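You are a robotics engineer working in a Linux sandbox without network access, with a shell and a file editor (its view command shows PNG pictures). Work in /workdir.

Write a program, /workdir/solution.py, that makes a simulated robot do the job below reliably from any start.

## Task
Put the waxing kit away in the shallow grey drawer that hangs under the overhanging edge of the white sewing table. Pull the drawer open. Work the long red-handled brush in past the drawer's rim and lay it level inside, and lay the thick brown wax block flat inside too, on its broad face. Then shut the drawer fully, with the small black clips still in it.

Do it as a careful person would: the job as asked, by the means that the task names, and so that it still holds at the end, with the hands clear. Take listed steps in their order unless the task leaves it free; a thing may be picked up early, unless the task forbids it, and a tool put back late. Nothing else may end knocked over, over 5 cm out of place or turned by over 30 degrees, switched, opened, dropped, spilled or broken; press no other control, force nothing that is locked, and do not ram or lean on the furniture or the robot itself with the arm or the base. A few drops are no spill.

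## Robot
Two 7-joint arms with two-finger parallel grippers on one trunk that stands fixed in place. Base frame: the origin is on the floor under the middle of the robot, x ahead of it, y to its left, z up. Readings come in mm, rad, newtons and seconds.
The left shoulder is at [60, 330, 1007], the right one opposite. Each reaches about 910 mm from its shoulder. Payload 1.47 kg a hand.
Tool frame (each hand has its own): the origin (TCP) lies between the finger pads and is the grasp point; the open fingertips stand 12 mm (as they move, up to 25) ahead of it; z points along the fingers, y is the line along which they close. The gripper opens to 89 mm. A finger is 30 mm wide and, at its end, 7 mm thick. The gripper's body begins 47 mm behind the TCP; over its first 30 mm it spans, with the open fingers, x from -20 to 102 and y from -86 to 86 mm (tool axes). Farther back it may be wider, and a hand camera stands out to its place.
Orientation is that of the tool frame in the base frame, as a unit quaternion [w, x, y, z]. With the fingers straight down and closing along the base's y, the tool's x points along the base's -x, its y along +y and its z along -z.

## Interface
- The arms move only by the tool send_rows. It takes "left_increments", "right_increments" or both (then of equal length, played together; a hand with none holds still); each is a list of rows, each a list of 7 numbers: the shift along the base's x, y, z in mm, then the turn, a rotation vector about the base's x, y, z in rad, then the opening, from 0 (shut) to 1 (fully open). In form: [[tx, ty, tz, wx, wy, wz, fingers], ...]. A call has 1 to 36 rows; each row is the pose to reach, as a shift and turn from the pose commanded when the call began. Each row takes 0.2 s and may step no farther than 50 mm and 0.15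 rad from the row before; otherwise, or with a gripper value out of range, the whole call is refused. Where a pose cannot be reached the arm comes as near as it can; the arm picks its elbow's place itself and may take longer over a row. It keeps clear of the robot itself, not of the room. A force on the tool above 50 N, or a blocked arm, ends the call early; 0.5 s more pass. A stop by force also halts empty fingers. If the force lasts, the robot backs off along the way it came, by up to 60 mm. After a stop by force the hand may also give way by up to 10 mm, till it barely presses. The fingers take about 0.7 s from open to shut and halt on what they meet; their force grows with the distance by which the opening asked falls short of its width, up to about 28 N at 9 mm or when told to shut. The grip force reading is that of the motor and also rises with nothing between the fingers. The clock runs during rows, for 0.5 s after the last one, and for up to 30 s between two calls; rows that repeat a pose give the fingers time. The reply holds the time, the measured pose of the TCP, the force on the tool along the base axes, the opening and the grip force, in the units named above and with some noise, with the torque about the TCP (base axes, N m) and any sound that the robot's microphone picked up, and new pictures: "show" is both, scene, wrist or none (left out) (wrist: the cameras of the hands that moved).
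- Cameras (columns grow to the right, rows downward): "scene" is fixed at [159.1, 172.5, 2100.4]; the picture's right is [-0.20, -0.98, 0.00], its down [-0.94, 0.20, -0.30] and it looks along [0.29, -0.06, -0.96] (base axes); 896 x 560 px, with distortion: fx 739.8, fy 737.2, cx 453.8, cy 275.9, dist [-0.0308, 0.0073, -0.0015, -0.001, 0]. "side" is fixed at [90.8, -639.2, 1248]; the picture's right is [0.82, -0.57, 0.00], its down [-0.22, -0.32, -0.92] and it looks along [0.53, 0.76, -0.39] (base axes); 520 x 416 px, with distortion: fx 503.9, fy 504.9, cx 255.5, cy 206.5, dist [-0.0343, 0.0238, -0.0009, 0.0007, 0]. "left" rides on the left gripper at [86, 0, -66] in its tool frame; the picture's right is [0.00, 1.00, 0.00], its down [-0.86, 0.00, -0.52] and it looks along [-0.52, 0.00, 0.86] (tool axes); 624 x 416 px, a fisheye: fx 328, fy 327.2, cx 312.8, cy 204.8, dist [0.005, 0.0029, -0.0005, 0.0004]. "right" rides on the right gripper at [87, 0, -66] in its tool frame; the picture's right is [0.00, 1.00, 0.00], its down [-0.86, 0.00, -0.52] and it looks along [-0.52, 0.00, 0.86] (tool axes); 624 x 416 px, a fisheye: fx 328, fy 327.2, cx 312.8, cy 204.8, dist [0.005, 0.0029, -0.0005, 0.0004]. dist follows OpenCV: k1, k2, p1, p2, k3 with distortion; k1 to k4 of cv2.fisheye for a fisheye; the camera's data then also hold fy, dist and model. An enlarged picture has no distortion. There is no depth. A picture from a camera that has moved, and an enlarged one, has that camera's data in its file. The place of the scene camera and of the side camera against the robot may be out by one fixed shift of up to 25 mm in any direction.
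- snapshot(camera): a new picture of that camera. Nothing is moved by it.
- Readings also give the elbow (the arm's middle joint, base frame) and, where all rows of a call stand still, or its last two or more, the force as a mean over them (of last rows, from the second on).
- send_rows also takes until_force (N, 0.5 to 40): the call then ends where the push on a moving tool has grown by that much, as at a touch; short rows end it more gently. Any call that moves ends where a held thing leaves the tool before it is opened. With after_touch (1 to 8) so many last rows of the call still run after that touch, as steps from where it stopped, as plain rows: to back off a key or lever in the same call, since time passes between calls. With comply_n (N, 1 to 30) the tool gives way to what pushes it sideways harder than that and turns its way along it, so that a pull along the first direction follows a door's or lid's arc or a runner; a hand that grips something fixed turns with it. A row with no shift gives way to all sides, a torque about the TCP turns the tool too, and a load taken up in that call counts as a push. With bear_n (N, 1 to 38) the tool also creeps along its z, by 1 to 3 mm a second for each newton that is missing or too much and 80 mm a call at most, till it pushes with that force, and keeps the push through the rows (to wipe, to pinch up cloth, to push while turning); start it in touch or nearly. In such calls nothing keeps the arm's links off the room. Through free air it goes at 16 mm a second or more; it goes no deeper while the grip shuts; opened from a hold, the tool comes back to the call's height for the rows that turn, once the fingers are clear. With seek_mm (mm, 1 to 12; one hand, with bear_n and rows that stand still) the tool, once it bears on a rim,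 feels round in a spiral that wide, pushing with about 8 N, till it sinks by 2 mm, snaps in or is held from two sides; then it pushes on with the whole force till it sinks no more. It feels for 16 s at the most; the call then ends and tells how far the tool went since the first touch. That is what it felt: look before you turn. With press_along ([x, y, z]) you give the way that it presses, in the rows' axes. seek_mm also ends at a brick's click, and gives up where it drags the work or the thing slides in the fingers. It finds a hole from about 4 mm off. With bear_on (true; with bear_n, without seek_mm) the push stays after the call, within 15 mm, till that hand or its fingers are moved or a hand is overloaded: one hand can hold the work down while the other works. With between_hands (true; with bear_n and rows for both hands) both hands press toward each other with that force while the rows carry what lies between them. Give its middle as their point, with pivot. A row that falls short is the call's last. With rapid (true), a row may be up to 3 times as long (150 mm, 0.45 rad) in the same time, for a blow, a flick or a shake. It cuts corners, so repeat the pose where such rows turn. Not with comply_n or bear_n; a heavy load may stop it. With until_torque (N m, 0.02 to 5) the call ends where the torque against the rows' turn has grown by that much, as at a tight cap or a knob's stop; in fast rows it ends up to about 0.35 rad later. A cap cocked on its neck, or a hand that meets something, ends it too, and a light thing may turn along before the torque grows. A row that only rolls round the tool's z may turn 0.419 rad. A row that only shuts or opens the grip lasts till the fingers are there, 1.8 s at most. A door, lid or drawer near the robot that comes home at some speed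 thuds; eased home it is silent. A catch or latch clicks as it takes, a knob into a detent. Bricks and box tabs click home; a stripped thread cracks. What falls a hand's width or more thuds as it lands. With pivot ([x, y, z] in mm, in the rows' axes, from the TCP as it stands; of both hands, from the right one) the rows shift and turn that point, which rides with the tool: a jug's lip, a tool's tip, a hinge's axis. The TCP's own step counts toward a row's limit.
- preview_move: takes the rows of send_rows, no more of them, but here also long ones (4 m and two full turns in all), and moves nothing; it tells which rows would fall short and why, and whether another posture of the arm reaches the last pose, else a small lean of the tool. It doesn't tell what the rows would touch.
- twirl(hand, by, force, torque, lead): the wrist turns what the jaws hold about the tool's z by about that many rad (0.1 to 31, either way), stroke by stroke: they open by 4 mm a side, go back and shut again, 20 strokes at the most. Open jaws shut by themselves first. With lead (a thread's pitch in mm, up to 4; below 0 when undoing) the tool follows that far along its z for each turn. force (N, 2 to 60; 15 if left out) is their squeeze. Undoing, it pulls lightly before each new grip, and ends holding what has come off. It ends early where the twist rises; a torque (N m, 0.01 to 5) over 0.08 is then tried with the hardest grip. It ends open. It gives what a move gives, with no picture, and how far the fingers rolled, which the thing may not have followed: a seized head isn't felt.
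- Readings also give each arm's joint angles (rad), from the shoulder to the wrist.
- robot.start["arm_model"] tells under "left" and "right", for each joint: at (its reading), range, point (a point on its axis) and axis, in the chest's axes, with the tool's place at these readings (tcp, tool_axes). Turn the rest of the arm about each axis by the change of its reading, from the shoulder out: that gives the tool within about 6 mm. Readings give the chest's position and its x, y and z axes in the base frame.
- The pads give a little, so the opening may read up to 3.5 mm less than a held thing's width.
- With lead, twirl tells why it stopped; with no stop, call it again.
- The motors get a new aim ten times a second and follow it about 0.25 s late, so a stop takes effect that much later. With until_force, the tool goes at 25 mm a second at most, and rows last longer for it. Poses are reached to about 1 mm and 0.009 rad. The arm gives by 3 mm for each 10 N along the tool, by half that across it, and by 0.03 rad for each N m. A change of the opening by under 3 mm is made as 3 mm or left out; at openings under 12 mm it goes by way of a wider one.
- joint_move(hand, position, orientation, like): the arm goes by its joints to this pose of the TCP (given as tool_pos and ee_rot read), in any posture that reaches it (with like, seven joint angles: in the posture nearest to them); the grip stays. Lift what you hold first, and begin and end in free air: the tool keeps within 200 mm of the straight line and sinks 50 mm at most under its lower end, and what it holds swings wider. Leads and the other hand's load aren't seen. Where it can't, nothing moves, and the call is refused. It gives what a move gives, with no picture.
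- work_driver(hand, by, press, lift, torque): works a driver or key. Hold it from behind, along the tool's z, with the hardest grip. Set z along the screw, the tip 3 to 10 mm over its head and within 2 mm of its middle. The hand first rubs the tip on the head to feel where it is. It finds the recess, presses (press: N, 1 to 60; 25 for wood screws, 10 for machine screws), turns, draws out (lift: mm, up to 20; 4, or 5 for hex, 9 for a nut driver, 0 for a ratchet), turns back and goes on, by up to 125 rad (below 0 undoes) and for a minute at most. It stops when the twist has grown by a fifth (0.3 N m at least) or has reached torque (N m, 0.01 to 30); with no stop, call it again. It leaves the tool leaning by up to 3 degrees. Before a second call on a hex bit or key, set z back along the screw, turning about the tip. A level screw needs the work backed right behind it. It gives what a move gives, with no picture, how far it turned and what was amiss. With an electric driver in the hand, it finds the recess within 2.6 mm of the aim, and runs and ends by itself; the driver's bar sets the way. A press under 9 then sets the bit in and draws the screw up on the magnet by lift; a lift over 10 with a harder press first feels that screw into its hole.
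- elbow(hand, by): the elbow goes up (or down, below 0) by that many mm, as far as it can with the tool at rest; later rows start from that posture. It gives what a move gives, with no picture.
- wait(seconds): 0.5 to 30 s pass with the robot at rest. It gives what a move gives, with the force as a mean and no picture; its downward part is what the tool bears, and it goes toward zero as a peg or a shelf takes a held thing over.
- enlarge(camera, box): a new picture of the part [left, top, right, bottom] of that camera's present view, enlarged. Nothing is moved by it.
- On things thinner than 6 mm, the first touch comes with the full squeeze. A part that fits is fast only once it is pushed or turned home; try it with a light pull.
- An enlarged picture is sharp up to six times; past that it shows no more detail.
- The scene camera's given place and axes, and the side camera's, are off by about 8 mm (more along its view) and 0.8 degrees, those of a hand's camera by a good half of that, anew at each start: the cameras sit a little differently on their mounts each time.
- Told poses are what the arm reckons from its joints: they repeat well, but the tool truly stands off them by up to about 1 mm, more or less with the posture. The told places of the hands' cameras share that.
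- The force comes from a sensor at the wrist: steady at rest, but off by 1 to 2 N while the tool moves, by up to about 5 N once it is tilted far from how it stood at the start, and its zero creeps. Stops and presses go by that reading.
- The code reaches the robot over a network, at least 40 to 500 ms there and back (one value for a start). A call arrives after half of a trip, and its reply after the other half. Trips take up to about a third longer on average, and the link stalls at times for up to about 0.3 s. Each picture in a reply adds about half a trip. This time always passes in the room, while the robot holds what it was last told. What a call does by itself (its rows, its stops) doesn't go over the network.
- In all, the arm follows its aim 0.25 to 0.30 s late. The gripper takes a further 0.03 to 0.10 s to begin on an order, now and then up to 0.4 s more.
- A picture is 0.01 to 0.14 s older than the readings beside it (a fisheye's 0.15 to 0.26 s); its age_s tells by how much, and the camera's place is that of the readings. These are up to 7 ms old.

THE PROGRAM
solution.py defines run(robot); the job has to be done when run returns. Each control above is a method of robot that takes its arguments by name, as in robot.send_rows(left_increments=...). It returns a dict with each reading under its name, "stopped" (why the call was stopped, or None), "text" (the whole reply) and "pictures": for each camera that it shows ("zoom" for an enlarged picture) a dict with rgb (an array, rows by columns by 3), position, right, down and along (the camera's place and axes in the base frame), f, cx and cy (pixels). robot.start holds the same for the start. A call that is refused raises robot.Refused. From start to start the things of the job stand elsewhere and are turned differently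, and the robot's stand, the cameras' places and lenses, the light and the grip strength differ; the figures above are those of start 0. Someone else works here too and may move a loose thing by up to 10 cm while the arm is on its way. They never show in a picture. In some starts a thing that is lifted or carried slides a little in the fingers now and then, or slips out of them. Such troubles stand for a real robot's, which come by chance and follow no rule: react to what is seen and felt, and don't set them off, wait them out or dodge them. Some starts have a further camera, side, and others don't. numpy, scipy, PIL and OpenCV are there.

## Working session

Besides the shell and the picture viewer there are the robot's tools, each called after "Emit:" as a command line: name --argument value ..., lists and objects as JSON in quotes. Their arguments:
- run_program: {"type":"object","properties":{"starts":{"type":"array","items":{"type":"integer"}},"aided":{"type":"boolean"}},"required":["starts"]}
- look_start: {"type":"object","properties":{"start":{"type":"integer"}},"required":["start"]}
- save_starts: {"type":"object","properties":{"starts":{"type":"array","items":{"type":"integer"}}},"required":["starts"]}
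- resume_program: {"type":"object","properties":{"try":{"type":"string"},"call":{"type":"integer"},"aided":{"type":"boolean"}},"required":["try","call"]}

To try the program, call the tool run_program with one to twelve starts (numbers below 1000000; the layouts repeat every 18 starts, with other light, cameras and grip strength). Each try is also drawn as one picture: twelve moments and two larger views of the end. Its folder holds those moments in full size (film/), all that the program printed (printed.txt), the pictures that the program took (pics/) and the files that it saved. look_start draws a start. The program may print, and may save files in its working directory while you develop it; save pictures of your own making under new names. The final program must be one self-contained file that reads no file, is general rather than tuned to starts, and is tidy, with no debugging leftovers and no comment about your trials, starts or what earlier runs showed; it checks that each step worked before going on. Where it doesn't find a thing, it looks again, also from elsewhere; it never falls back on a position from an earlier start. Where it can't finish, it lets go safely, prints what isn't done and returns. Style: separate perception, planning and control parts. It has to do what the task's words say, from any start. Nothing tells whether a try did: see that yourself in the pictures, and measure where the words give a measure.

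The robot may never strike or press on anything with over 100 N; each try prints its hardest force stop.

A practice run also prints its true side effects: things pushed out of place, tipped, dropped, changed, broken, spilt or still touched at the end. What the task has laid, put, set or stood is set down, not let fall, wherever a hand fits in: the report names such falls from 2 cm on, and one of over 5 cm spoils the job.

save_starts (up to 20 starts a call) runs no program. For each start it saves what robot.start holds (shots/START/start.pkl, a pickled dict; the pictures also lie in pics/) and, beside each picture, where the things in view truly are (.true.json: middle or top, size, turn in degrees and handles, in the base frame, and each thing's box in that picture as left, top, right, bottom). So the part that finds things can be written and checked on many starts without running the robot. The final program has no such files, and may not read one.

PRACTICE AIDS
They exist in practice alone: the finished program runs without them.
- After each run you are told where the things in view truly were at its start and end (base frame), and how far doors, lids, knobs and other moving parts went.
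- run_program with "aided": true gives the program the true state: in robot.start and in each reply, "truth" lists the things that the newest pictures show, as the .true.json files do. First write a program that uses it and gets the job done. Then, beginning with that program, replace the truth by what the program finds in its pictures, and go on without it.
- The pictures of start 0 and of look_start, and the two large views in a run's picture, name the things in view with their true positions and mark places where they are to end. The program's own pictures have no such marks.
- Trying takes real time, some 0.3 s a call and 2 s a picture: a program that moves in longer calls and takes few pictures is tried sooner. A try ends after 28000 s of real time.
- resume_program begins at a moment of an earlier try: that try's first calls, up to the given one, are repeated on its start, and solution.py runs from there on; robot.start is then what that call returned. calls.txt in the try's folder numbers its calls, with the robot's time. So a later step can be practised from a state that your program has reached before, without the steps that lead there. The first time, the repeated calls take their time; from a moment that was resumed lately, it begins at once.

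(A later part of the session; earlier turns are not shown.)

View /workdir/pics/a.png

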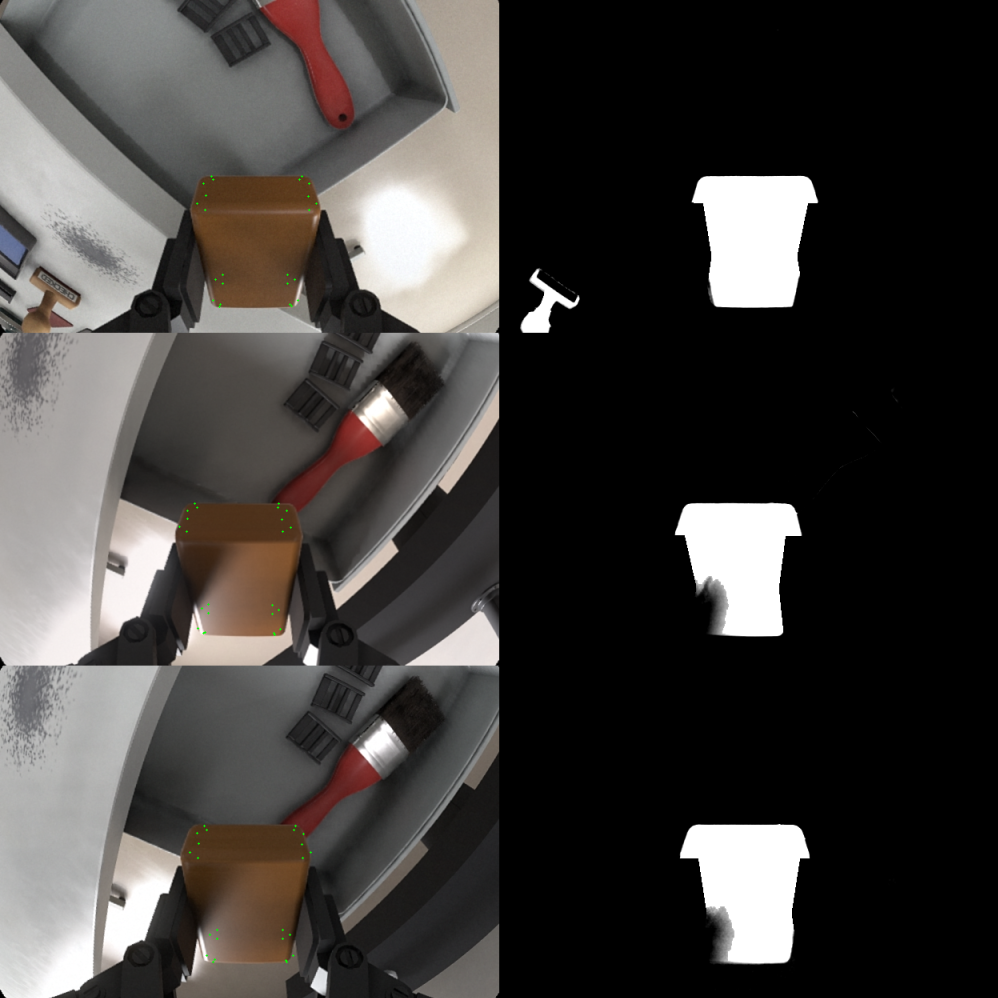

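```bash
cd /workdir && wc -l dev/src/*.py && cat dev/build.sh && cat dev/src/0_head.py dev/src/1_perception.py
```

```text
  272 dev/src/0_head.py
  475 dev/src/1_perception.py
  283 dev/src/2_planning.py
  124 dev/src/3_control.py
  331 dev/src/4_job.py
   45 dev/src/9_dev.py
 1530 total
#!/bin/bash
cd /workdir
if [ "$1" = final ]; then cat dev/src/[0-4]_*.py | grep -v '# DEV$' > solution.py; else cat dev/src/*.py > solution.py; fi
python3 -c "import ast;ast.parse(open('solution.py').read())" && python3 -B -c "import solution"
"""Put the brush and the wax block away in the sewing table's drawer, then shut it.

Parts: known shapes, perception (pictures to poses), planning (poses to grips, places
and routes), control (arm motions) and the job itself. Lengths are in mm, angles in rad.
"""
from dataclasses import dataclass, replace

import cv2
import numpy as np
from scipy.ndimage import binary_fill_holes, gaussian_filter, map_coordinates
from scipy.optimize import least_squares
from scipy.spatial.transform import Rotation


class Trouble(Exception):
    """A step could not be done."""


# ======================================================================================
# Geometry and known shapes
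# ======================================================================================

UP = np.array([0.0, 0.0, 1.0])
FINGERS_DOWN = np.diag([-1.0, 1.0, -1.0])


def wrap(angle):
    return (angle + np.pi) % (2 * np.pi) - np.pi


def turn(vector):
    return cv2.Rodrigues(np.asarray(vector, float))[0]


def turn_vector(matrix):
    return Rotation.from_matrix(matrix).as_rotvec()


def unit(vectors):
    return vectors / (np.linalg.norm(vectors, axis=-1, keepdims=True) + 1e-12)


def grid(*ranges):
    return np.stack(np.meshgrid(*ranges, indexing="ij"), -1).astype(float)


def combinations(*ranges):
    return grid(*ranges).reshape(-1, len(ranges))


def plane(xs, ys, z):
    return grid(xs, ys, [z])[:, :, 0]


def ramp(value, zero, one):
    return np.clip((value - zero) / (one - zero), 0, 1)


def outline(profile, spacing=7.0):
    """Points round and along a flat shape given as (x, width) pairs."""
    xs, widths = np.array(profile, float).T
    x = np.linspace(xs[0], xs[-1], int(np.ptp(xs) / spacing) + 2)
    half = np.interp(x, xs, widths) / 2
    parts = [np.c_[x, half], np.c_[x, -half], np.c_[x, 0 * x][::2]]
    for end in (0, -1):
        y = np.linspace(-half[end], half[end], int(widths[end] / spacing) + 2)
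        parts.append(np.c_[np.full_like(y, x[end]), y])
    return np.vstack(parts)


def rectangle(length, width):
    return outline([(-length / 2, width), (length / 2, width)])


@dataclass(frozen=True)
class Pose:
    """A frame: its origin and its axes (columns) in the parent frame."""
    at: np.ndarray
    axes: np.ndarray

    @staticmethod
    def level(at, yaw):
        return Pose(np.array(at, float), turn(UP * yaw))

    @property
    def yaw(self):
        return float(np.arctan2(self.axes[1, 0], self.axes[0, 0]))

    @property
    def tilt(self):
        return float(np.arccos(min(1.0, abs(self.axes[2, 2]))))

    def outer(self, points):
        return np.asarray(points, float) @ self.axes.T + self.at

    def inner(self, points):
        return (np.asarray(points, float) - self.at) @ self.axes

    def shifted(self, by):
        return Pose(self.at + by, self.axes)

    def moved(self, motion):
        """Shifted by the first three numbers, and turned on the spot by the last three."""
        return Pose(self.at + motion[:3], turn(motion[3:]) @ self.axes)

    def at_height(self, z):
        return self.shifted(UP * (z - self.at[2]))

    def inverse(self):
        return Pose(-self.at @ self.axes, self.axes.T)

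    def __matmul__(self, other):
        return Pose(self.outer(other.at), self.axes @ other.axes)


ORIGIN = Pose(np.zeros(3), np.eye(3))


def hand_pose(at, yaw, lean=0.0):
    """Fingers down, then leant towards +x. At yaw 0 the camera is on the robot's side."""
    return Pose(np.array(at, float), turn([0, -lean, 0]) @ turn(UP * yaw) @ FINGERS_DOWN)


class Gripper:
    """The gripper's shape in the tool frame."""
    FULL = 88.8
    # Outline edges of one fully open finger, as its camera sees them: from, to, outward, samples.
    FINGER_EDGES = (
        ((16, 46.5, 10.5), (16, 49.5, 10.5), (0, 0, 1), 4),
        ((10, 44.4, 11.8), (-11, 44.4, 11.8), (0, 0, 1), 12),
        ((-14.6, 44.4, 6), (-14.6, 44.4, -20), (-1, 0, 0), 12),
        ((16, 51.1, 9), (16, 51.1, 1), (0, 1, 0), 5),
        ((16, 52, -5), (16, 52, -19), (0, 1, 0), 8),
    )

    @staticmethod
    def tips(opening):
        """How far the fingertips stand ahead of the TCP; the fingers swing on links."""
        return float(np.sqrt(55.0 ** 2 - (opening / 2 - 9) ** 2) - 30)

    @classmethod
    def boxes(cls, opening):
        """Corners of boxes round the parts that hide something from the hand's camera."""
        half, tip = opening / 2, cls.tips(opening)
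        one_side = [combinations([-16, 17], [half, half + 8], [tip - 42, tip]),
                    combinations([-9, 9], [half, half + 15], [tip - 42, tip - 8]),
                    combinations([-16, 16], [half + 2, half + 18], [tip - 75, tip - 39]),
                    np.vstack([combinations([-8, 8], [half + 10], [tip - 80, tip - 38]),
                               combinations([-8, 8], [half + 50], [tip - 80, tip - 66])]),
                    combinations([-25, 25], [0, 52], [-80, -47])]
        return one_side + [box * [1, -1, 1] for box in one_side]

    @classmethod
    def skin(cls, opening):
        """Points along the outer edges of fingers, links, body, plug and camera."""
        half, tip, knuckle = opening / 2, cls.tips(opening), 53.5 + 0.39 * opening
        lines = ([(0, half, tip), (16, half, tip), (16, half + 7, tip), (-16, half + 7, tip), (-16, half, tip)],
                 [(9, half + 14, tip - 8), (-9, half + 14, tip - 8)],
                 *([(x, half + 14, tip - 8), (x, half + 18, tip - 40), (x, half + 33, tip - 57),
                    (x, knuckle, -52), (x, knuckle, -90)] for x in (-9, 9)),
                 *([(x, half + 8, tip), (x, half + 8, tip - 40), (x, half + 18, -47)] for x in (-16, 16)),
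                 *([(x, 0, -47), (x, 48, -47), (x, 48, -130)] for x in (-28, 30)),
                 [(30, 18, -55), (102, 18, -47), (110, 18, -70), (110, 18, -100)],
                 [(-57, 18, -80), (-57, 18, -130)])
        points = np.vstack([np.linspace(a, b, int(np.linalg.norm(np.subtract(a, b)) / 12) + 2)
                            for line in lines for a, b in zip(line, line[1:])])
        return np.unique(np.vstack([points, points * [1, -1, 1]]), axis=0)


@dataclass(frozen=True)
class Desk:
    """The table with its drawer.

    The frame's origin is the middle of the shut drawer's handle, with x into the table
    and z up. The drawer's own frame is the same, drawn out by `opening`.
    """
    frame: Pose
    opening: float = 0.0

    EDGE, TOP, BEVEL, UNDERSIDE = 25.7, 80.0, 2.5, 40.0
    RIGHT_END, LEFT_END = -400.0, 650.0
    PANEL, PANEL_HALF, PANEL_LOW, PANEL_HIGH = 35.7, 160.7, -39.6, 37.5
    FRONT, HALF, FLOOR, RIM = 43.0, 147.0, -29.0, 31.0
    BOW_HALF, TRAVEL = 59.0, 240.0

    @property
    def drawer(self):
        return self.frame.shifted(-self.opening * self.frame.axes[:, 0])

    @property
    def top_z(self):
        return self.frame.at[2] + self.TOP

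    @property
    def uncovered(self):
        """Where the table's edge hangs over the drawer, in the drawer's frame."""
        return self.opening + self.EDGE

    @property
    def floor_z(self):
        return self.frame.at[2] + self.FLOOR


@dataclass(frozen=True)
class Grip:
    """A grip from above: its place along the thing, the hand's yaw against it, and its width.

    With a pitch, the fingers point towards the camera's side, which gives the arm more reach.
    """
    along: float
    yaw: float
    width: float
    pitch: float = 0.0


@dataclass(frozen=True, eq=False)
class Thing:
    """A thing to put away. Its frame is at its middle, x along it, z through its broad face."""
    name: str
    height: float
    footprint: np.ndarray
    coloured: np.ndarray      # convex pieces of the part that has the telling colour
    hues: tuple               # degrees
    saturations: tuple        # from "not this colour" to "surely this colour"
    grips: tuple                  # the best first
    period: float = 2 * np.pi     # the turn after which it looks the same again
    cover: tuple = ()             # corners of a flat part that may hide the coloured one
    rests: tuple = (ORIGIN,)      # the ways in which it can come to rest, against lying flat

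    def turn_between(self, start, end):
        """The least turn that takes the thing from one pose's yaw to the other's."""
        return (end.yaw - start.yaw + self.period / 2) % self.period - self.period / 2

    def apart(self, first, second):
        """How far two of its poses differ, a degree counting as a millimetre."""
        return max(np.linalg.norm((first.at - second.at)[:2]), np.degrees(abs(self.turn_between(first, second))))


def both_ways(*grips):
    return tuple(replace(grip, yaw=grip.yaw + half_turn) for grip in grips for half_turn in (0, np.pi))


def handle_pieces(profile, thickness):
    angle = np.linspace(0, 2 * np.pi, 12, endpoint=False)
    across, upward = (np.sign(v) * np.abs(v) ** 0.8 / 2 for v in (np.cos(angle), np.sin(angle)))
    rings = [np.c_[np.full(12, x), width * across, min(thickness, 0.6 * width) * upward]
             for x, width in profile]
    return np.array([np.vstack(pair) for pair in zip(rings, rings[1:])])


def bevelled_box(size, bevel):
    signs = combinations(*[[-1, 1]] * 3)
    half = np.array(size) / 2
    return np.array([np.vstack([signs * (half - bevel + bevel * axis) for axis in np.eye(3)])])


BRUSH_HANDLE = [(-111.5, 6), (-108, 17.5), (-101, 25.5), (-84, 29.3), (-66, 27.3), (-48, 21.3),
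                (-34, 19), (-25, 21.5), (-12, 33), (0, 41.5), (15, 47)]
BRUSH = Thing(
    "brush", 17.0, outline(BRUSH_HANDLE + [(16, 51), (110, 52)]), handle_pieces(BRUSH_HANDLE, 14.0),
    hues=(-22, 13), saturations=(0.16, 0.36),
    grips=both_ways(Grip(-37, 0, 24), Grip(-75, 0, 29), Grip(32, 0, 50)),
    cover=((15, -25, 8), (15, 25, 8), (50, 25, 8), (50, -25, 8)))
BLOCK = Thing(
    "wax block", 22.0, rectangle(70, 45), bevelled_box((69.5, 43.5, 21.5), 3.5),
    hues=(13, 44), saturations=(0.18, 0.36),
    grips=both_ways(Grip(0, 0, 45), Grip(0, np.pi / 2, 70), Grip(18, 0, 45), Grip(-18, 0, 45)), period=np.pi,
    rests=(ORIGIN, ORIGIN.moved([0, 0, 11.5, np.pi / 2, 0, 0]), ORIGIN.moved([0, 0, 24, 0, np.pi / 2, 0])))
KIT = (BRUSH, BLOCK)
CLIP_HEIGHT = 8.0


# ======================================================================================
# Perception
# ======================================================================================

class View:
    """A hand camera's picture. `mount` corrects the camera's told pose, in its own axes."""

    def __init__(self, picture, tool, opening, mount):
        self.picture, self.tool, self.opening, self.mount = picture, tool, opening, mount
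        self.rgb = np.asarray(picture["rgb"])
        told = Pose(np.array(picture["position"], float),
                    np.column_stack([picture[axis] for axis in ("right", "down", "along")]))
        self.pose = told @ mount
        self._clear = None

    def remounted(self, mount):
        return View(self.picture, self.tool, self.opening, mount)

    def swivelled(self, by):
        """With the camera turned about the fingers, which then still show where they did."""
        fingers = self.pose.inner(self.tool.at)
        return self.remounted(self.mount @ Pose(fingers - turn(by) @ fingers, turn(by)))

    def project(self, points):
        local, lens = self.pose.inner(points), self.picture
        radius = np.hypot(local[..., 0], local[..., 1]) + 1e-9
        angle = np.arctan2(radius, local[..., 2])
        if lens.get("model") == "fisheye":
            spread, terms = np.minimum(angle, 1.8), lens["dist"]
        else:
            spread, terms = np.tan(np.minimum(angle, 1.1)), lens.get("dist", ())[:2]
        spread = spread * (1 + sum(k * spread ** (2 * n + 2) for n, k in enumerate(terms)))
        focal = [lens["f"], lens.get("fy", lens["f"])]
        return local[..., :2] * (spread / radius)[..., None] * focal + [lens["cx"], lens["cy"]]

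    @property
    def clear(self):
        """1 where the gripper does not hide the room, else 0."""
        if self._clear is None:
            hidden = np.zeros(self.rgb.shape[:2], np.uint8)
            for box in Gripper.boxes(self.opening):
                corners = np.round(self.project(self.tool.outer(box))).astype(np.int32)
                cv2.fillConvexPoly(hidden, cv2.convexHull(corners), 1)
            self._clear = 1 - cv2.dilate(hidden, np.ones((7, 7), np.uint8)).astype(np.float32)
        return self._clear

    def shows(self, pixels):
        return sample(self.clear, pixels, "constant") > 0.99

    def colours(self, points):
        """The colours seen towards these points, and which of the points are in view."""
        pixels = self.project(points)
        return sample(self.rgb, pixels), self.shows(pixels)

    def across(self, points, tangents):
        """Pixels of points on edges, and the directions across those edges in the picture."""
        pixels = self.project(points)
        along = unit(self.project(points + 0.1 * tangents) - pixels)
        return pixels, along[..., ::-1] * [-1, 1]


def sample(image, pixels, border="nearest"):
    if image.ndim == 3:
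        return np.stack([sample(image[..., k], pixels, border) for k in range(3)], -1)
    return map_coordinates(image, [pixels[..., 1], pixels[..., 0]], np.float32, 1, border)


def blurred(image, sigma):
    return cv2.GaussianBlur(image.astype(np.float32), (0, 0), sigma)


def tidied(mask, gaps, specks):
    """The mask with gaps closed and specks removed, both up to so many cells wide."""
    mask = cv2.morphologyEx(mask.astype(np.uint8), cv2.MORPH_CLOSE, np.ones((gaps, gaps), np.uint8))
    return cv2.morphologyEx(mask, cv2.MORPH_OPEN, np.ones((specks, specks), np.uint8))


def nearest_steps(strength, pixels, normals, span):
    """Where `strength` peaks within `span` pixels across each edge point, and how high."""
    offsets = np.arange(-span, span + 0.01, 0.125)
    line = pixels[:, None] + offsets[:, None] * normals[:, None]
    profile = strength(line, normals[:, None])
    peak = np.argmax(profile * (1 - 0.4 * (offsets / span) ** 2), 1)
    height = profile[np.arange(len(peak)), peak]
    near = np.abs(offsets - offsets[peak, None]) < 1.5
    weight = np.maximum(profile - 0.6 * height[:, None], 0) * near + 1e-9
    return pixels + normals * (weight @ offsets / weight.sum(1))[:, None], height


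# ---- the hand camera's mount ---------------------------------------------------------

def measure_mount(views):
    """How a camera sits on its mount, from where its open fingers show. None if they don't."""
    view = views[-1].remounted(ORIGIN)
< truncated lines 379-456 >
... and origins, how well their segments lie on even edges."""
    points, tangents = edge_samples(segments)
    scores = np.zeros((len(yaws), len(origins)))
    for view in views:
        edges = Edges(view, sigma)
        for row, yaw in zip(scores, yaws):
            axes = turn(UP * yaw)
            pixels, normals = view.across(origins[:, None] + points @ axes.T, tangents @ axes.T)
            steps = np.tanh(edges.step(pixels, normals) / 0.12) * view.shows(pixels)[..., None]
            row += sum(np.linalg.norm(part.sum(1), axis=1) for part in by_segment(steps, segments))
    return scores


def best_frame(views, segments, origins, yaws):
    scores = edge_scores(views, segments, origins, yaws, 2.0)
    k, n = np.unravel_index(np.argmax(scores), scores.shape)
    return Pose.level(origins[n], yaws[k])


def table_height(pairs):
    """The height of the plane on which the two views of each pair agree best."""
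    def detail(view, points):
        colours, seen = view.colours(points)
        grey = np.log(colours.mean(2) + 20)
        seen = cv2.erode(seen.astype(np.uint8), np.ones((7, 7), np.uint8))
        fine = blurred(grey, 1.0)
        return np.tanh(8 * (fine - blurred(fine, 2.5))) * seen

    heights = np.arange(680.0, 940.0, 4.0)
    agreement = []
    for z in heights:
        points = plane(np.arange(350, 1000, 4), np.arange(-500, 500, 4), z)
        maps = np.array([[detail(view, points) for view in pair] for pair in pairs])
        both = (maps != 0).all(1)
        first, second = maps[:, 0][both], maps[:, 1][both]
        agreement.append(first @ second / np.sqrt((first @ first + 50) * (second @ second + 50)))
    return float(heights[np.argmax(gaussian_filter(agreement, 0.8))])


def find_table(left, right):
    """From two views of each camera, a desk frame whose place along the table's edge is open."""
    z = table_height([left, right, *zip(left, right)]) - Desk.TOP
    views = left + right
    origins = combinations(np.arange(280, 820, 3), [0], [z])
    return best_frame(views, TABLE_EDGES, origins, np.radians(np.arange(-20, 20.1, 1)))


def find_drawer(views, table):
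    """Search along the table's edge for the shut drawer's panel and handle."""
    near = table.outer(combinations(np.arange(-18, 18.1, 2), [0], np.arange(-18, 18.1, 2)))
    table = best_frame(views, TABLE_EDGES, near, table.yaw + np.radians([-1, -0.5, 0, 0.5, 1]))
    along = table.outer(combinations(np.arange(-6, 6.1, 3), np.arange(-400, 400, 3), [0]))
    return best_frame(views, PANEL_EDGES + BOW_EDGES, along, [table.yaw])


def fit_desk(cameras, guess):
    """Refine the desk's frame together with the aim of each camera (a list of its views).

    Returns the frame and the cameras' mounts, or None if table and shut drawer don't show there.
    """
    segments = TABLE_EDGES + PANEL_EDGES
    points, tangents = edge_samples(segments)
    pictures = [(view.shows, Edges(view, 0.9)) for views in cameras for view in views]
    state = np.r_[guess.at, guess.yaw, np.zeros(3 * len(cameras))]

    def unpack(trial):
        aimed = [view.swivelled(by) for views, by in zip(cameras, trial[4:].reshape(-1, 3)) for view in views]
        return Pose.level(trial[:3], trial[3]), aimed

    def misfit(trial):
        frame, aimed = unpack(trial)
        return np.array([np.sum((view.project(frame.outer(points)) - found) * normals, 1) * usable
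                         for view, (found, normals, usable) in zip(aimed, matches)])

    for span in (9, 6, 4, 2.5):
        (frame, aimed), matches = unpack(state), []
        for view, (shows, edges) in zip(aimed, pictures):
            pixels, normals = view.across(frame.outer(points), tangents @ frame.axes.T)
            found, height = nearest_steps(edges.strength, pixels, normals, span)
            matches.append((found, normals, shows(pixels) & shows(found) & (height > 0.04)))
        state = least_squares(lambda trial: np.r_[misfit(trial).ravel(), 150 * trial[4:]], state,
                              loss="cauchy", f_scale=span / 5, x_scale="jac").x
    matched = (np.abs(misfit(state)) < 1.0) & np.array([usable for *_, usable in matches])
    if min(part.mean(1).max() for part in by_segment(matched, segments)) < 0.6:
        return None
    mounts = [views[0].swivelled(by).mount for views, by in zip(cameras, state[4:].reshape(-1, 3))]
    return unpack(state)[0], mounts


def measure_opening(views, desk, segments):
    """How far the drawer is out, by these edges of it; in doubt, nearest to what was thought."""
    shifts = np.arange(-30, min(60, desk.opening + 6), 0.5)
    origins = desk.drawer.outer(combinations(shifts, [0], [0]))
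    scores = edge_scores(views, segments, origins, [desk.frame.yaw], 1.0)[0]
    return float(desk.opening - shifts[np.argmax(scores * (1 + 0.15 * ramp(np.abs(shifts), 7, 3)))])


class ClipMap:
    """Where the dark clips lie on the drawer's floor, kept up from views taken from one place."""

    def __init__(self, view, desk):
        xs, ys = np.arange(Desk.FRONT + 2, desk.uncovered), np.arange(3 - Desk.HALF, Desk.HALF - 2)
        self.cells = plane(xs, ys, Desk.FLOOR + CLIP_HEIGHT / 2)
        light = self.light(view, desk)
        # The walls' shadows run along whole rows and columns.
        self.bare = np.outer(np.percentile(light, 80, 1), np.percentile(light, 80, 0))
        self.dark = np.zeros(light.shape, bool)
        self.dark[30:-30, 30:-30] = True      # at first, clips may be anywhere outside the dim corners
        self.update(view, desk, covered=np.zeros(light.shape, bool))
        self.first_area = self.dark.sum()

    @property
    def points(self):
        return self.cells[self.dark][:, :2]

    @property
    def all_there(self):
        return self.dark.sum() >= 0.8 * self.first_area

    def light(self, view, desk):
        return blurred(view.colours(desk.drawer.outer(self.cells))[0].max(2), 1.0) + 1

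    def update(self, view, desk, covered):
        """Renew the map, except at the cells that something else hides or shades."""
        shade = self.light(view, desk) / self.bare
        # Where a clip is not expected, it takes more to tell one from a shadow.
        limit = np.where(self.dark, 0.72, 0.56) * np.percentile(shade[~covered], 80)
        dark = np.where(covered, self.dark, shade < limit)
        _, labels = cv2.connectedComponents(tidied(dark, 9, 7))
        self.dark = (labels > 0) & (np.bincount(labels.ravel())[labels] > 450)


# ---- brush and block -----------------------------------------------------------------

def table_cells(desk, step):
    xs, ys = np.arange(Desk.EDGE + 6, 450, step), np.arange(Desk.RIGHT_END, Desk.LEFT_END, step)
    return desk.frame.outer(plane(xs, ys, Desk.TOP))


def table_colour(view, desk):
    """The colour in which the white table shows in this picture."""
    colours, seen = view.colours(table_cells(desk, 10))
    colours = colours[seen]
    pale = colours[np.ptp(colours, axis=1) < 0.3 * colours.max(1)]
    return np.median(pale, 0) if len(pale) > 30 else np.full(3, 200.0)


def colour_match(view, thing, desk):
    """For each pixel, from 0 to 1, how well it has the thing's colour."""
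    white = table_colour(view, desk)
    balanced = (blurred(view.rgb, 0.6) / white).astype(np.float32)
    hue, saturation, value = cv2.split(cv2.cvtColor(balanced, cv2.COLOR_RGB2HSV))
    hue = (hue + 180) % 360 - 180
    low, high = thing.hues
    match = (ramp(hue, low - 3, low + 3) * ramp(hue, high + 3, high - 3) * ramp(saturation, *thing.saturations)
             * ramp(saturation * value * white.mean(), 12, 26))
    # A sheen may pale a whole face, but not the rounded edges about it.
    return np.maximum(match, cv2.erode(binary_fill_holes(match > 0.7).astype(np.uint8), None)).astype(np.float32)


@dataclass(frozen=True)
class Sighting:
    pose: Pose
    quality: float            # 1: the thing's outline is filled with its colour, and no more
    in_view: float            # the share of the outline that the picture shows


def best_of(sightings):
    return max(sightings, key=lambda sighting: sighting.quality)


class Silhouette:
    """Compares a thing's outline with its colour in one picture, both cast on a level plane."""
    CELL = 0.7

    def __init__(self, view, thing, match, centre, radius=105):
        self.eye, self.thing = view.pose.at, thing
        self.corner = centre - [radius, radius, 0]
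        offsets = np.arange(0, 2 * radius, self.CELL)
        pixels = view.project(self.corner + plane(offsets, offsets, 0))
        highlight = cv2.getStructuringElement(cv2.MORPH_ELLIPSE, (17, 17))
        self.match = cv2.morphologyEx(sample(match, pixels), cv2.MORPH_CLOSE, highlight)
        self.seen = view.shows(pixels)

    def cast(self, points):
        """The cells, in sixteenths, on which the lines of sight through these points fall."""
        rays = points - self.eye
        hits = self.eye + rays * (self.corner[2] - self.eye[2]) / np.minimum(rays[..., 2:], -10)
        return np.round((hits - self.corner)[..., 1::-1] * 16 / self.CELL).astype(np.int32)

    def draw(self, pose):
        canvas = np.zeros(self.seen.shape, np.uint8)
        for piece in self.cast(pose.outer(self.thing.coloured)):
            cv2.fillConvexPoly(canvas, cv2.convexHull(piece), 1, cv2.LINE_8, 4)
        if self.thing.cover:
            cv2.fillConvexPoly(canvas, self.cast(pose.outer(self.thing.cover)), 0, cv2.LINE_8, 4)
        return canvas

    def misfit(self, pose, blur):
        return blurred((self.draw(pose) - self.match) * self.seen, blur / self.CELL)[::2, ::2].ravel()

    def best_shift(self, pose):
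        """The score and pose where the outline, shifted along the plane, covers the colour best."""
        coarse = 4
        inside = self.draw(pose)[::coarse, ::coarse].astype(np.float32)
        pattern = 1.5 * inside - 0.5 * cv2.dilate(inside, np.ones((5, 5), np.uint8))
        gain = ((2 * self.match - 1) * self.seen)[::coarse, ::coarse]
        scores = cv2.filter2D(gain, -1, pattern, borderType=cv2.BORDER_CONSTANT)
        cell = np.array(np.unravel_index(np.argmax(scores), scores.shape)) - np.array(scores.shape) // 2
        return float(scores.max()), pose.shifted(np.r_[cell * coarse * self.CELL, 0])

    def judge(self, pose):
        inside = self.draw(pose)
        ring = (cv2.dilate(inside, np.ones((17, 17), np.uint8)) > inside) & self.seen
        shown = (inside > 0) & self.seen
        if not shown.any() or not ring.any():
            return 0.0, 0.0
        return self.match[shown].mean() - self.match[ring].mean(), shown.sum() / inside.sum()


# Ways in which a thing may move: a shift and a turn vector each, of about a millimetre's effect.
FREELY = np.diag([1, 1, 1, 0.04, 0.025, 0.025])
ON_A_PLANE = FREELY[[0, 1, 5]]


def fit_outline(views, matches, thing, pose, motions):
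    """Move the thing from a guess, in the given ways, until its outline fits in all views."""
    middle = pose.outer(thing.coloured.mean((0, 1)))
    silhouettes = [Silhouette(view, thing, match, middle) for view, match in zip(views, matches)]

    def misfit(motion):
        return np.concatenate([silhouette.misfit(pose.moved(motion), blur) for silhouette in silhouettes])

    for blur in (4.0, 1.5):
        for _ in range(10):
            slopes = np.array([misfit(motion) - misfit(-motion) for motion in motions]) / 2
            step = np.linalg.solve(slopes @ slopes.T + 0.03 * np.eye(len(motions)), -slopes @ misfit(np.zeros(6)))
            pose = pose.moved(step @ motions / max(1, np.abs(step).max() / 6))
            if np.abs(step).max() < 0.1 * blur:
                break
    return Sighting(pose, *np.mean([silhouette.judge(pose) for silhouette in silhouettes], 0))


def find_lying(view, match, thing, surface):
    """Sightings of the thing lying flat on a surface (a grid of points 2 mm apart), the best first."""
    cells = surface + UP * thing.height / 2
    count, labels = cv2.connectedComponents(
        tidied(sample(match * view.clear, view.project(cells), "constant") > 0.5, 5, 5))
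    middle = thing.coloured.mean((0, 1))
    sightings = []
    for patch in (cells[labels == label] for label in range(1, count)):
        if not 150 < len(patch) < 6000:
            continue
        silhouette = Silhouette(view, thing, match, patch.mean(0), 140)
        guesses = [silhouette.best_shift(Pose.level(patch.mean(0) - turn(UP * yaw) @ middle, yaw))
                   for yaw in np.arange(0, thing.period, np.radians(10))]
        guesses = [pose for _, pose in sorted(guesses, key=lambda guess: -guess[0])]
        rivals = [pose for pose in guesses if thing.apart(pose, guesses[0]) > 45]
        sightings += [fit_outline([view], [match], thing, pose, ON_A_PLANE) for pose in guesses[:1] + rivals[:1]]
    return sorted(sightings, key=lambda sighting: -sighting.quality * min(1.0, 0.4 + sighting.in_view))


def find_on_table(view, thing, desk):
    return find_lying(view, colour_match(view, thing, desk), thing, table_cells(desk, 2))


def find_in_drawer(views, thing, desk, last_pose=None):
    """The pose of the thing in the drawer, however it lies there, or None."""
    floor = desk.drawer.outer(plane(np.arange(0, desk.uncovered + 30, 2), np.arange(-190, 190, 2), Desk.FLOOR))
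    matches = [colour_match(view, thing, desk) for view in views]
    guesses = [found.pose for view, match in zip(views, matches)
               for found in find_lying(view, match, thing, floor)[:1]]
    if last_pose is not None:
        guesses.append(Pose.level(last_pose.at, last_pose.yaw).at_height(desk.floor_z + thing.height / 2))
    if not guesses:
        return None
    resting = best_of(fit_outline(views, matches, thing, guess @ rest, ON_A_PLANE)
                      for guess in guesses for rest in thing.rests)
    askew = fit_outline(views, matches, thing, resting.pose, FREELY)
    note("resting/askew", resting.quality, askew.quality)  # DEV
    best = askew if askew.quality > resting.quality + 0.07 else resting
    on_table = desk.drawer.inner(best.pose.at)[0] > desk.uncovered
    return best.pose if best.quality > 0.55 and not on_table else None


def find_in_hand(view, thing, desk, expected):
    """The held thing, which may have slid or tipped between the pads."""
    x, y, z = view.tool.axes.T
    motions = np.array([[*x, 0, 0, 0], [*z, 0, 0, 0], [0, 0, 0, *(0.025 * y)]])
    match = colour_match(view, thing, desk)
    sightings = []
    for slide in (0, -20, 20, -40, 40):
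        sightings.append(fit_outline([view], [match], thing, expected.shifted(slide * x), motions))
        if sightings[-1].quality > 0.8:
            break
    return best_of(sightings)


def clutter_on_table(view, desk):
    """Points (base frame) where something dark or strongly coloured hides the table's top."""
    cells = table_cells(desk, 4)
    colours, seen = view.colours(cells)
    colours = colours / table_colour(view, desk)
    return cells[tidied((colours.min(2) < 0.66 * np.clip(colours.max(2), 0.6, None)) & seen, 1, 3) > 0]
```

```bash
cd /workdir && sed -n 100,190p dev/src/1_perception.py
```

```text
            tangents += [unit(end - start)] * count
            outward += [view.tool.axes @ np.multiply(out, mirror)] * count
    points = np.array(points)
    pixels, normals = view.across(points, np.array(tangents))
    normals *= np.sign(np.sum(normals * (view.project(points + outward) - pixels), 1))[:, None]

    grey = np.mean([v.rgb.mean(2) for v in views], 0)
    soft, sharp = blurred(np.log(np.clip(grey, 40, 140)), 1.5), blurred(grey, 0.7)
    sideways = np.arange(-10, 10.1, 0.8)
    shifts = combinations(sideways, sideways, np.arange(-16, 16.1, 2))
    tried = view.project(points - (shifts @ view.pose.axes.T)[:, None])
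    contrast = sample(soft, tried + 2 * normals) - sample(soft, tried - 2 * normals)
    mount = np.r_[shifts[np.argmax(contrast.sum(1))], 0, 0, 0]

    def brightening(at, normal):
        return sample(sharp, at + 0.8 * normal) - sample(sharp, at - 0.8 * normal)

    def misfit(trial):
        off = np.sum((view.remounted(ORIGIN.moved(trial)).project(points) - found) * normals, 1)
        return np.r_[off * (height > 8), trial[3:] * 150]

    for _ in range(2):
        pixels = view.remounted(ORIGIN.moved(mount)).project(points)
        found, height = nearest_steps(brightening, pixels, normals, 3)
        mount = least_squares(misfit, mount, loss="soft_l1", f_scale=0.4,
                              x_scale=[1] * 3 + [0.005] * 3).x
    matched = (np.abs(misfit(mount)[:-3]) < 1) & (height > 8)
    return ORIGIN.moved(mount) if matched.mean() > 0.7 else None


# ---- table and drawer ----------------------------------------------------------------

class Edges:
    """How the colour changes across given pixels of a picture."""

    def __init__(self, view, sigma):
        log = blurred(np.log(view.rgb + 12.0), sigma)
        grey = log.mean(2, keepdims=True)
        self.image, self.sigma = grey + 3 * blurred(log - grey, 1.0), sigma

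    def step(self, at, normal):
        return sample(self.image, at + self.sigma * normal) - sample(self.image, at - self.sigma * normal)

    def strength(self, at, normal):
        return np.linalg.norm(self.step(at, normal), axis=-1)


def edge_samples(segments):
    """Points and tangents along (from, to, count) segments."""
    points = [np.linspace(a, b, n) for a, b, n in segments]
    tangents = [np.tile(unit(np.subtract(b, a)), (n, 1)) for a, b, n in segments]
    return np.vstack(points), np.vstack(tangents)


def by_segment(values, segments):
    """Split values of edge samples (second axis) into those of each segment."""
    return np.split(values, np.cumsum([count for _, _, count in segments])[:-1], 1)


def crosswise(x, z, half, count=40):
    return (x, -half, z), (x, half, z), count


TABLE_EDGES = [crosswise(Desk.EDGE, z, 280) for z in (Desk.TOP - Desk.BEVEL, Desk.UNDERSIDE)]
PANEL_EDGES = [crosswise(Desk.PANEL, Desk.PANEL_LOW, Desk.PANEL_HALF - 4)] + [
    ((Desk.PANEL, y, Desk.PANEL_LOW + 3), (Desk.PANEL, y, 12), 16) for y in (-Desk.PANEL_HALF, Desk.PANEL_HALF)]
BOW_EDGES = [((12, y + side, 0), (30, y + side, 0), 5) for y in (-Desk.BOW_HALF, Desk.BOW_HALF) for side in (-4, 4)]
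RIM_EDGES = [crosswise(Desk.PANEL, Desk.PANEL_HIGH, 130, 25), crosswise(Desk.FRONT, Desk.RIM, 130, 25),
             crosswise(-3.5, 0, 30, 12), crosswise(4.5, 0, 30, 12)] + BOW_EDGES


def edge_scores(views, segments, origins, yaws, sigma):
    """For level frames at all yaws and origins, how well their segments lie on even edges."""
    points, tangents = edge_samples(segments)
    scores = np.zeros((len(yaws), len(origins)))
    for view in views:
        edges = Edges(view, sigma)
        for row, yaw in zip(scores, yaws):
            axes = turn(UP * yaw)
            pixels, normals = view.across(origins[:, None] + points @ axes.T, tangents @ axes.T)
            steps = np.tanh(edges.step(pixels, normals) / 0.12) * view.shows(pixels)[..., None]
            row += sum(np.linalg.norm(part.sum(1), axis=1) for part in by_segment(steps, segments))
    return scores


def best_frame(views, segments, origins, yaws):
    scores = edge_scores(views, segments, origins, yaws, 2.0)
    k, n = np.unravel_index(np.argmax(scores), scores.shape)
    return Pose.level(origins[n], yaws[k])
```

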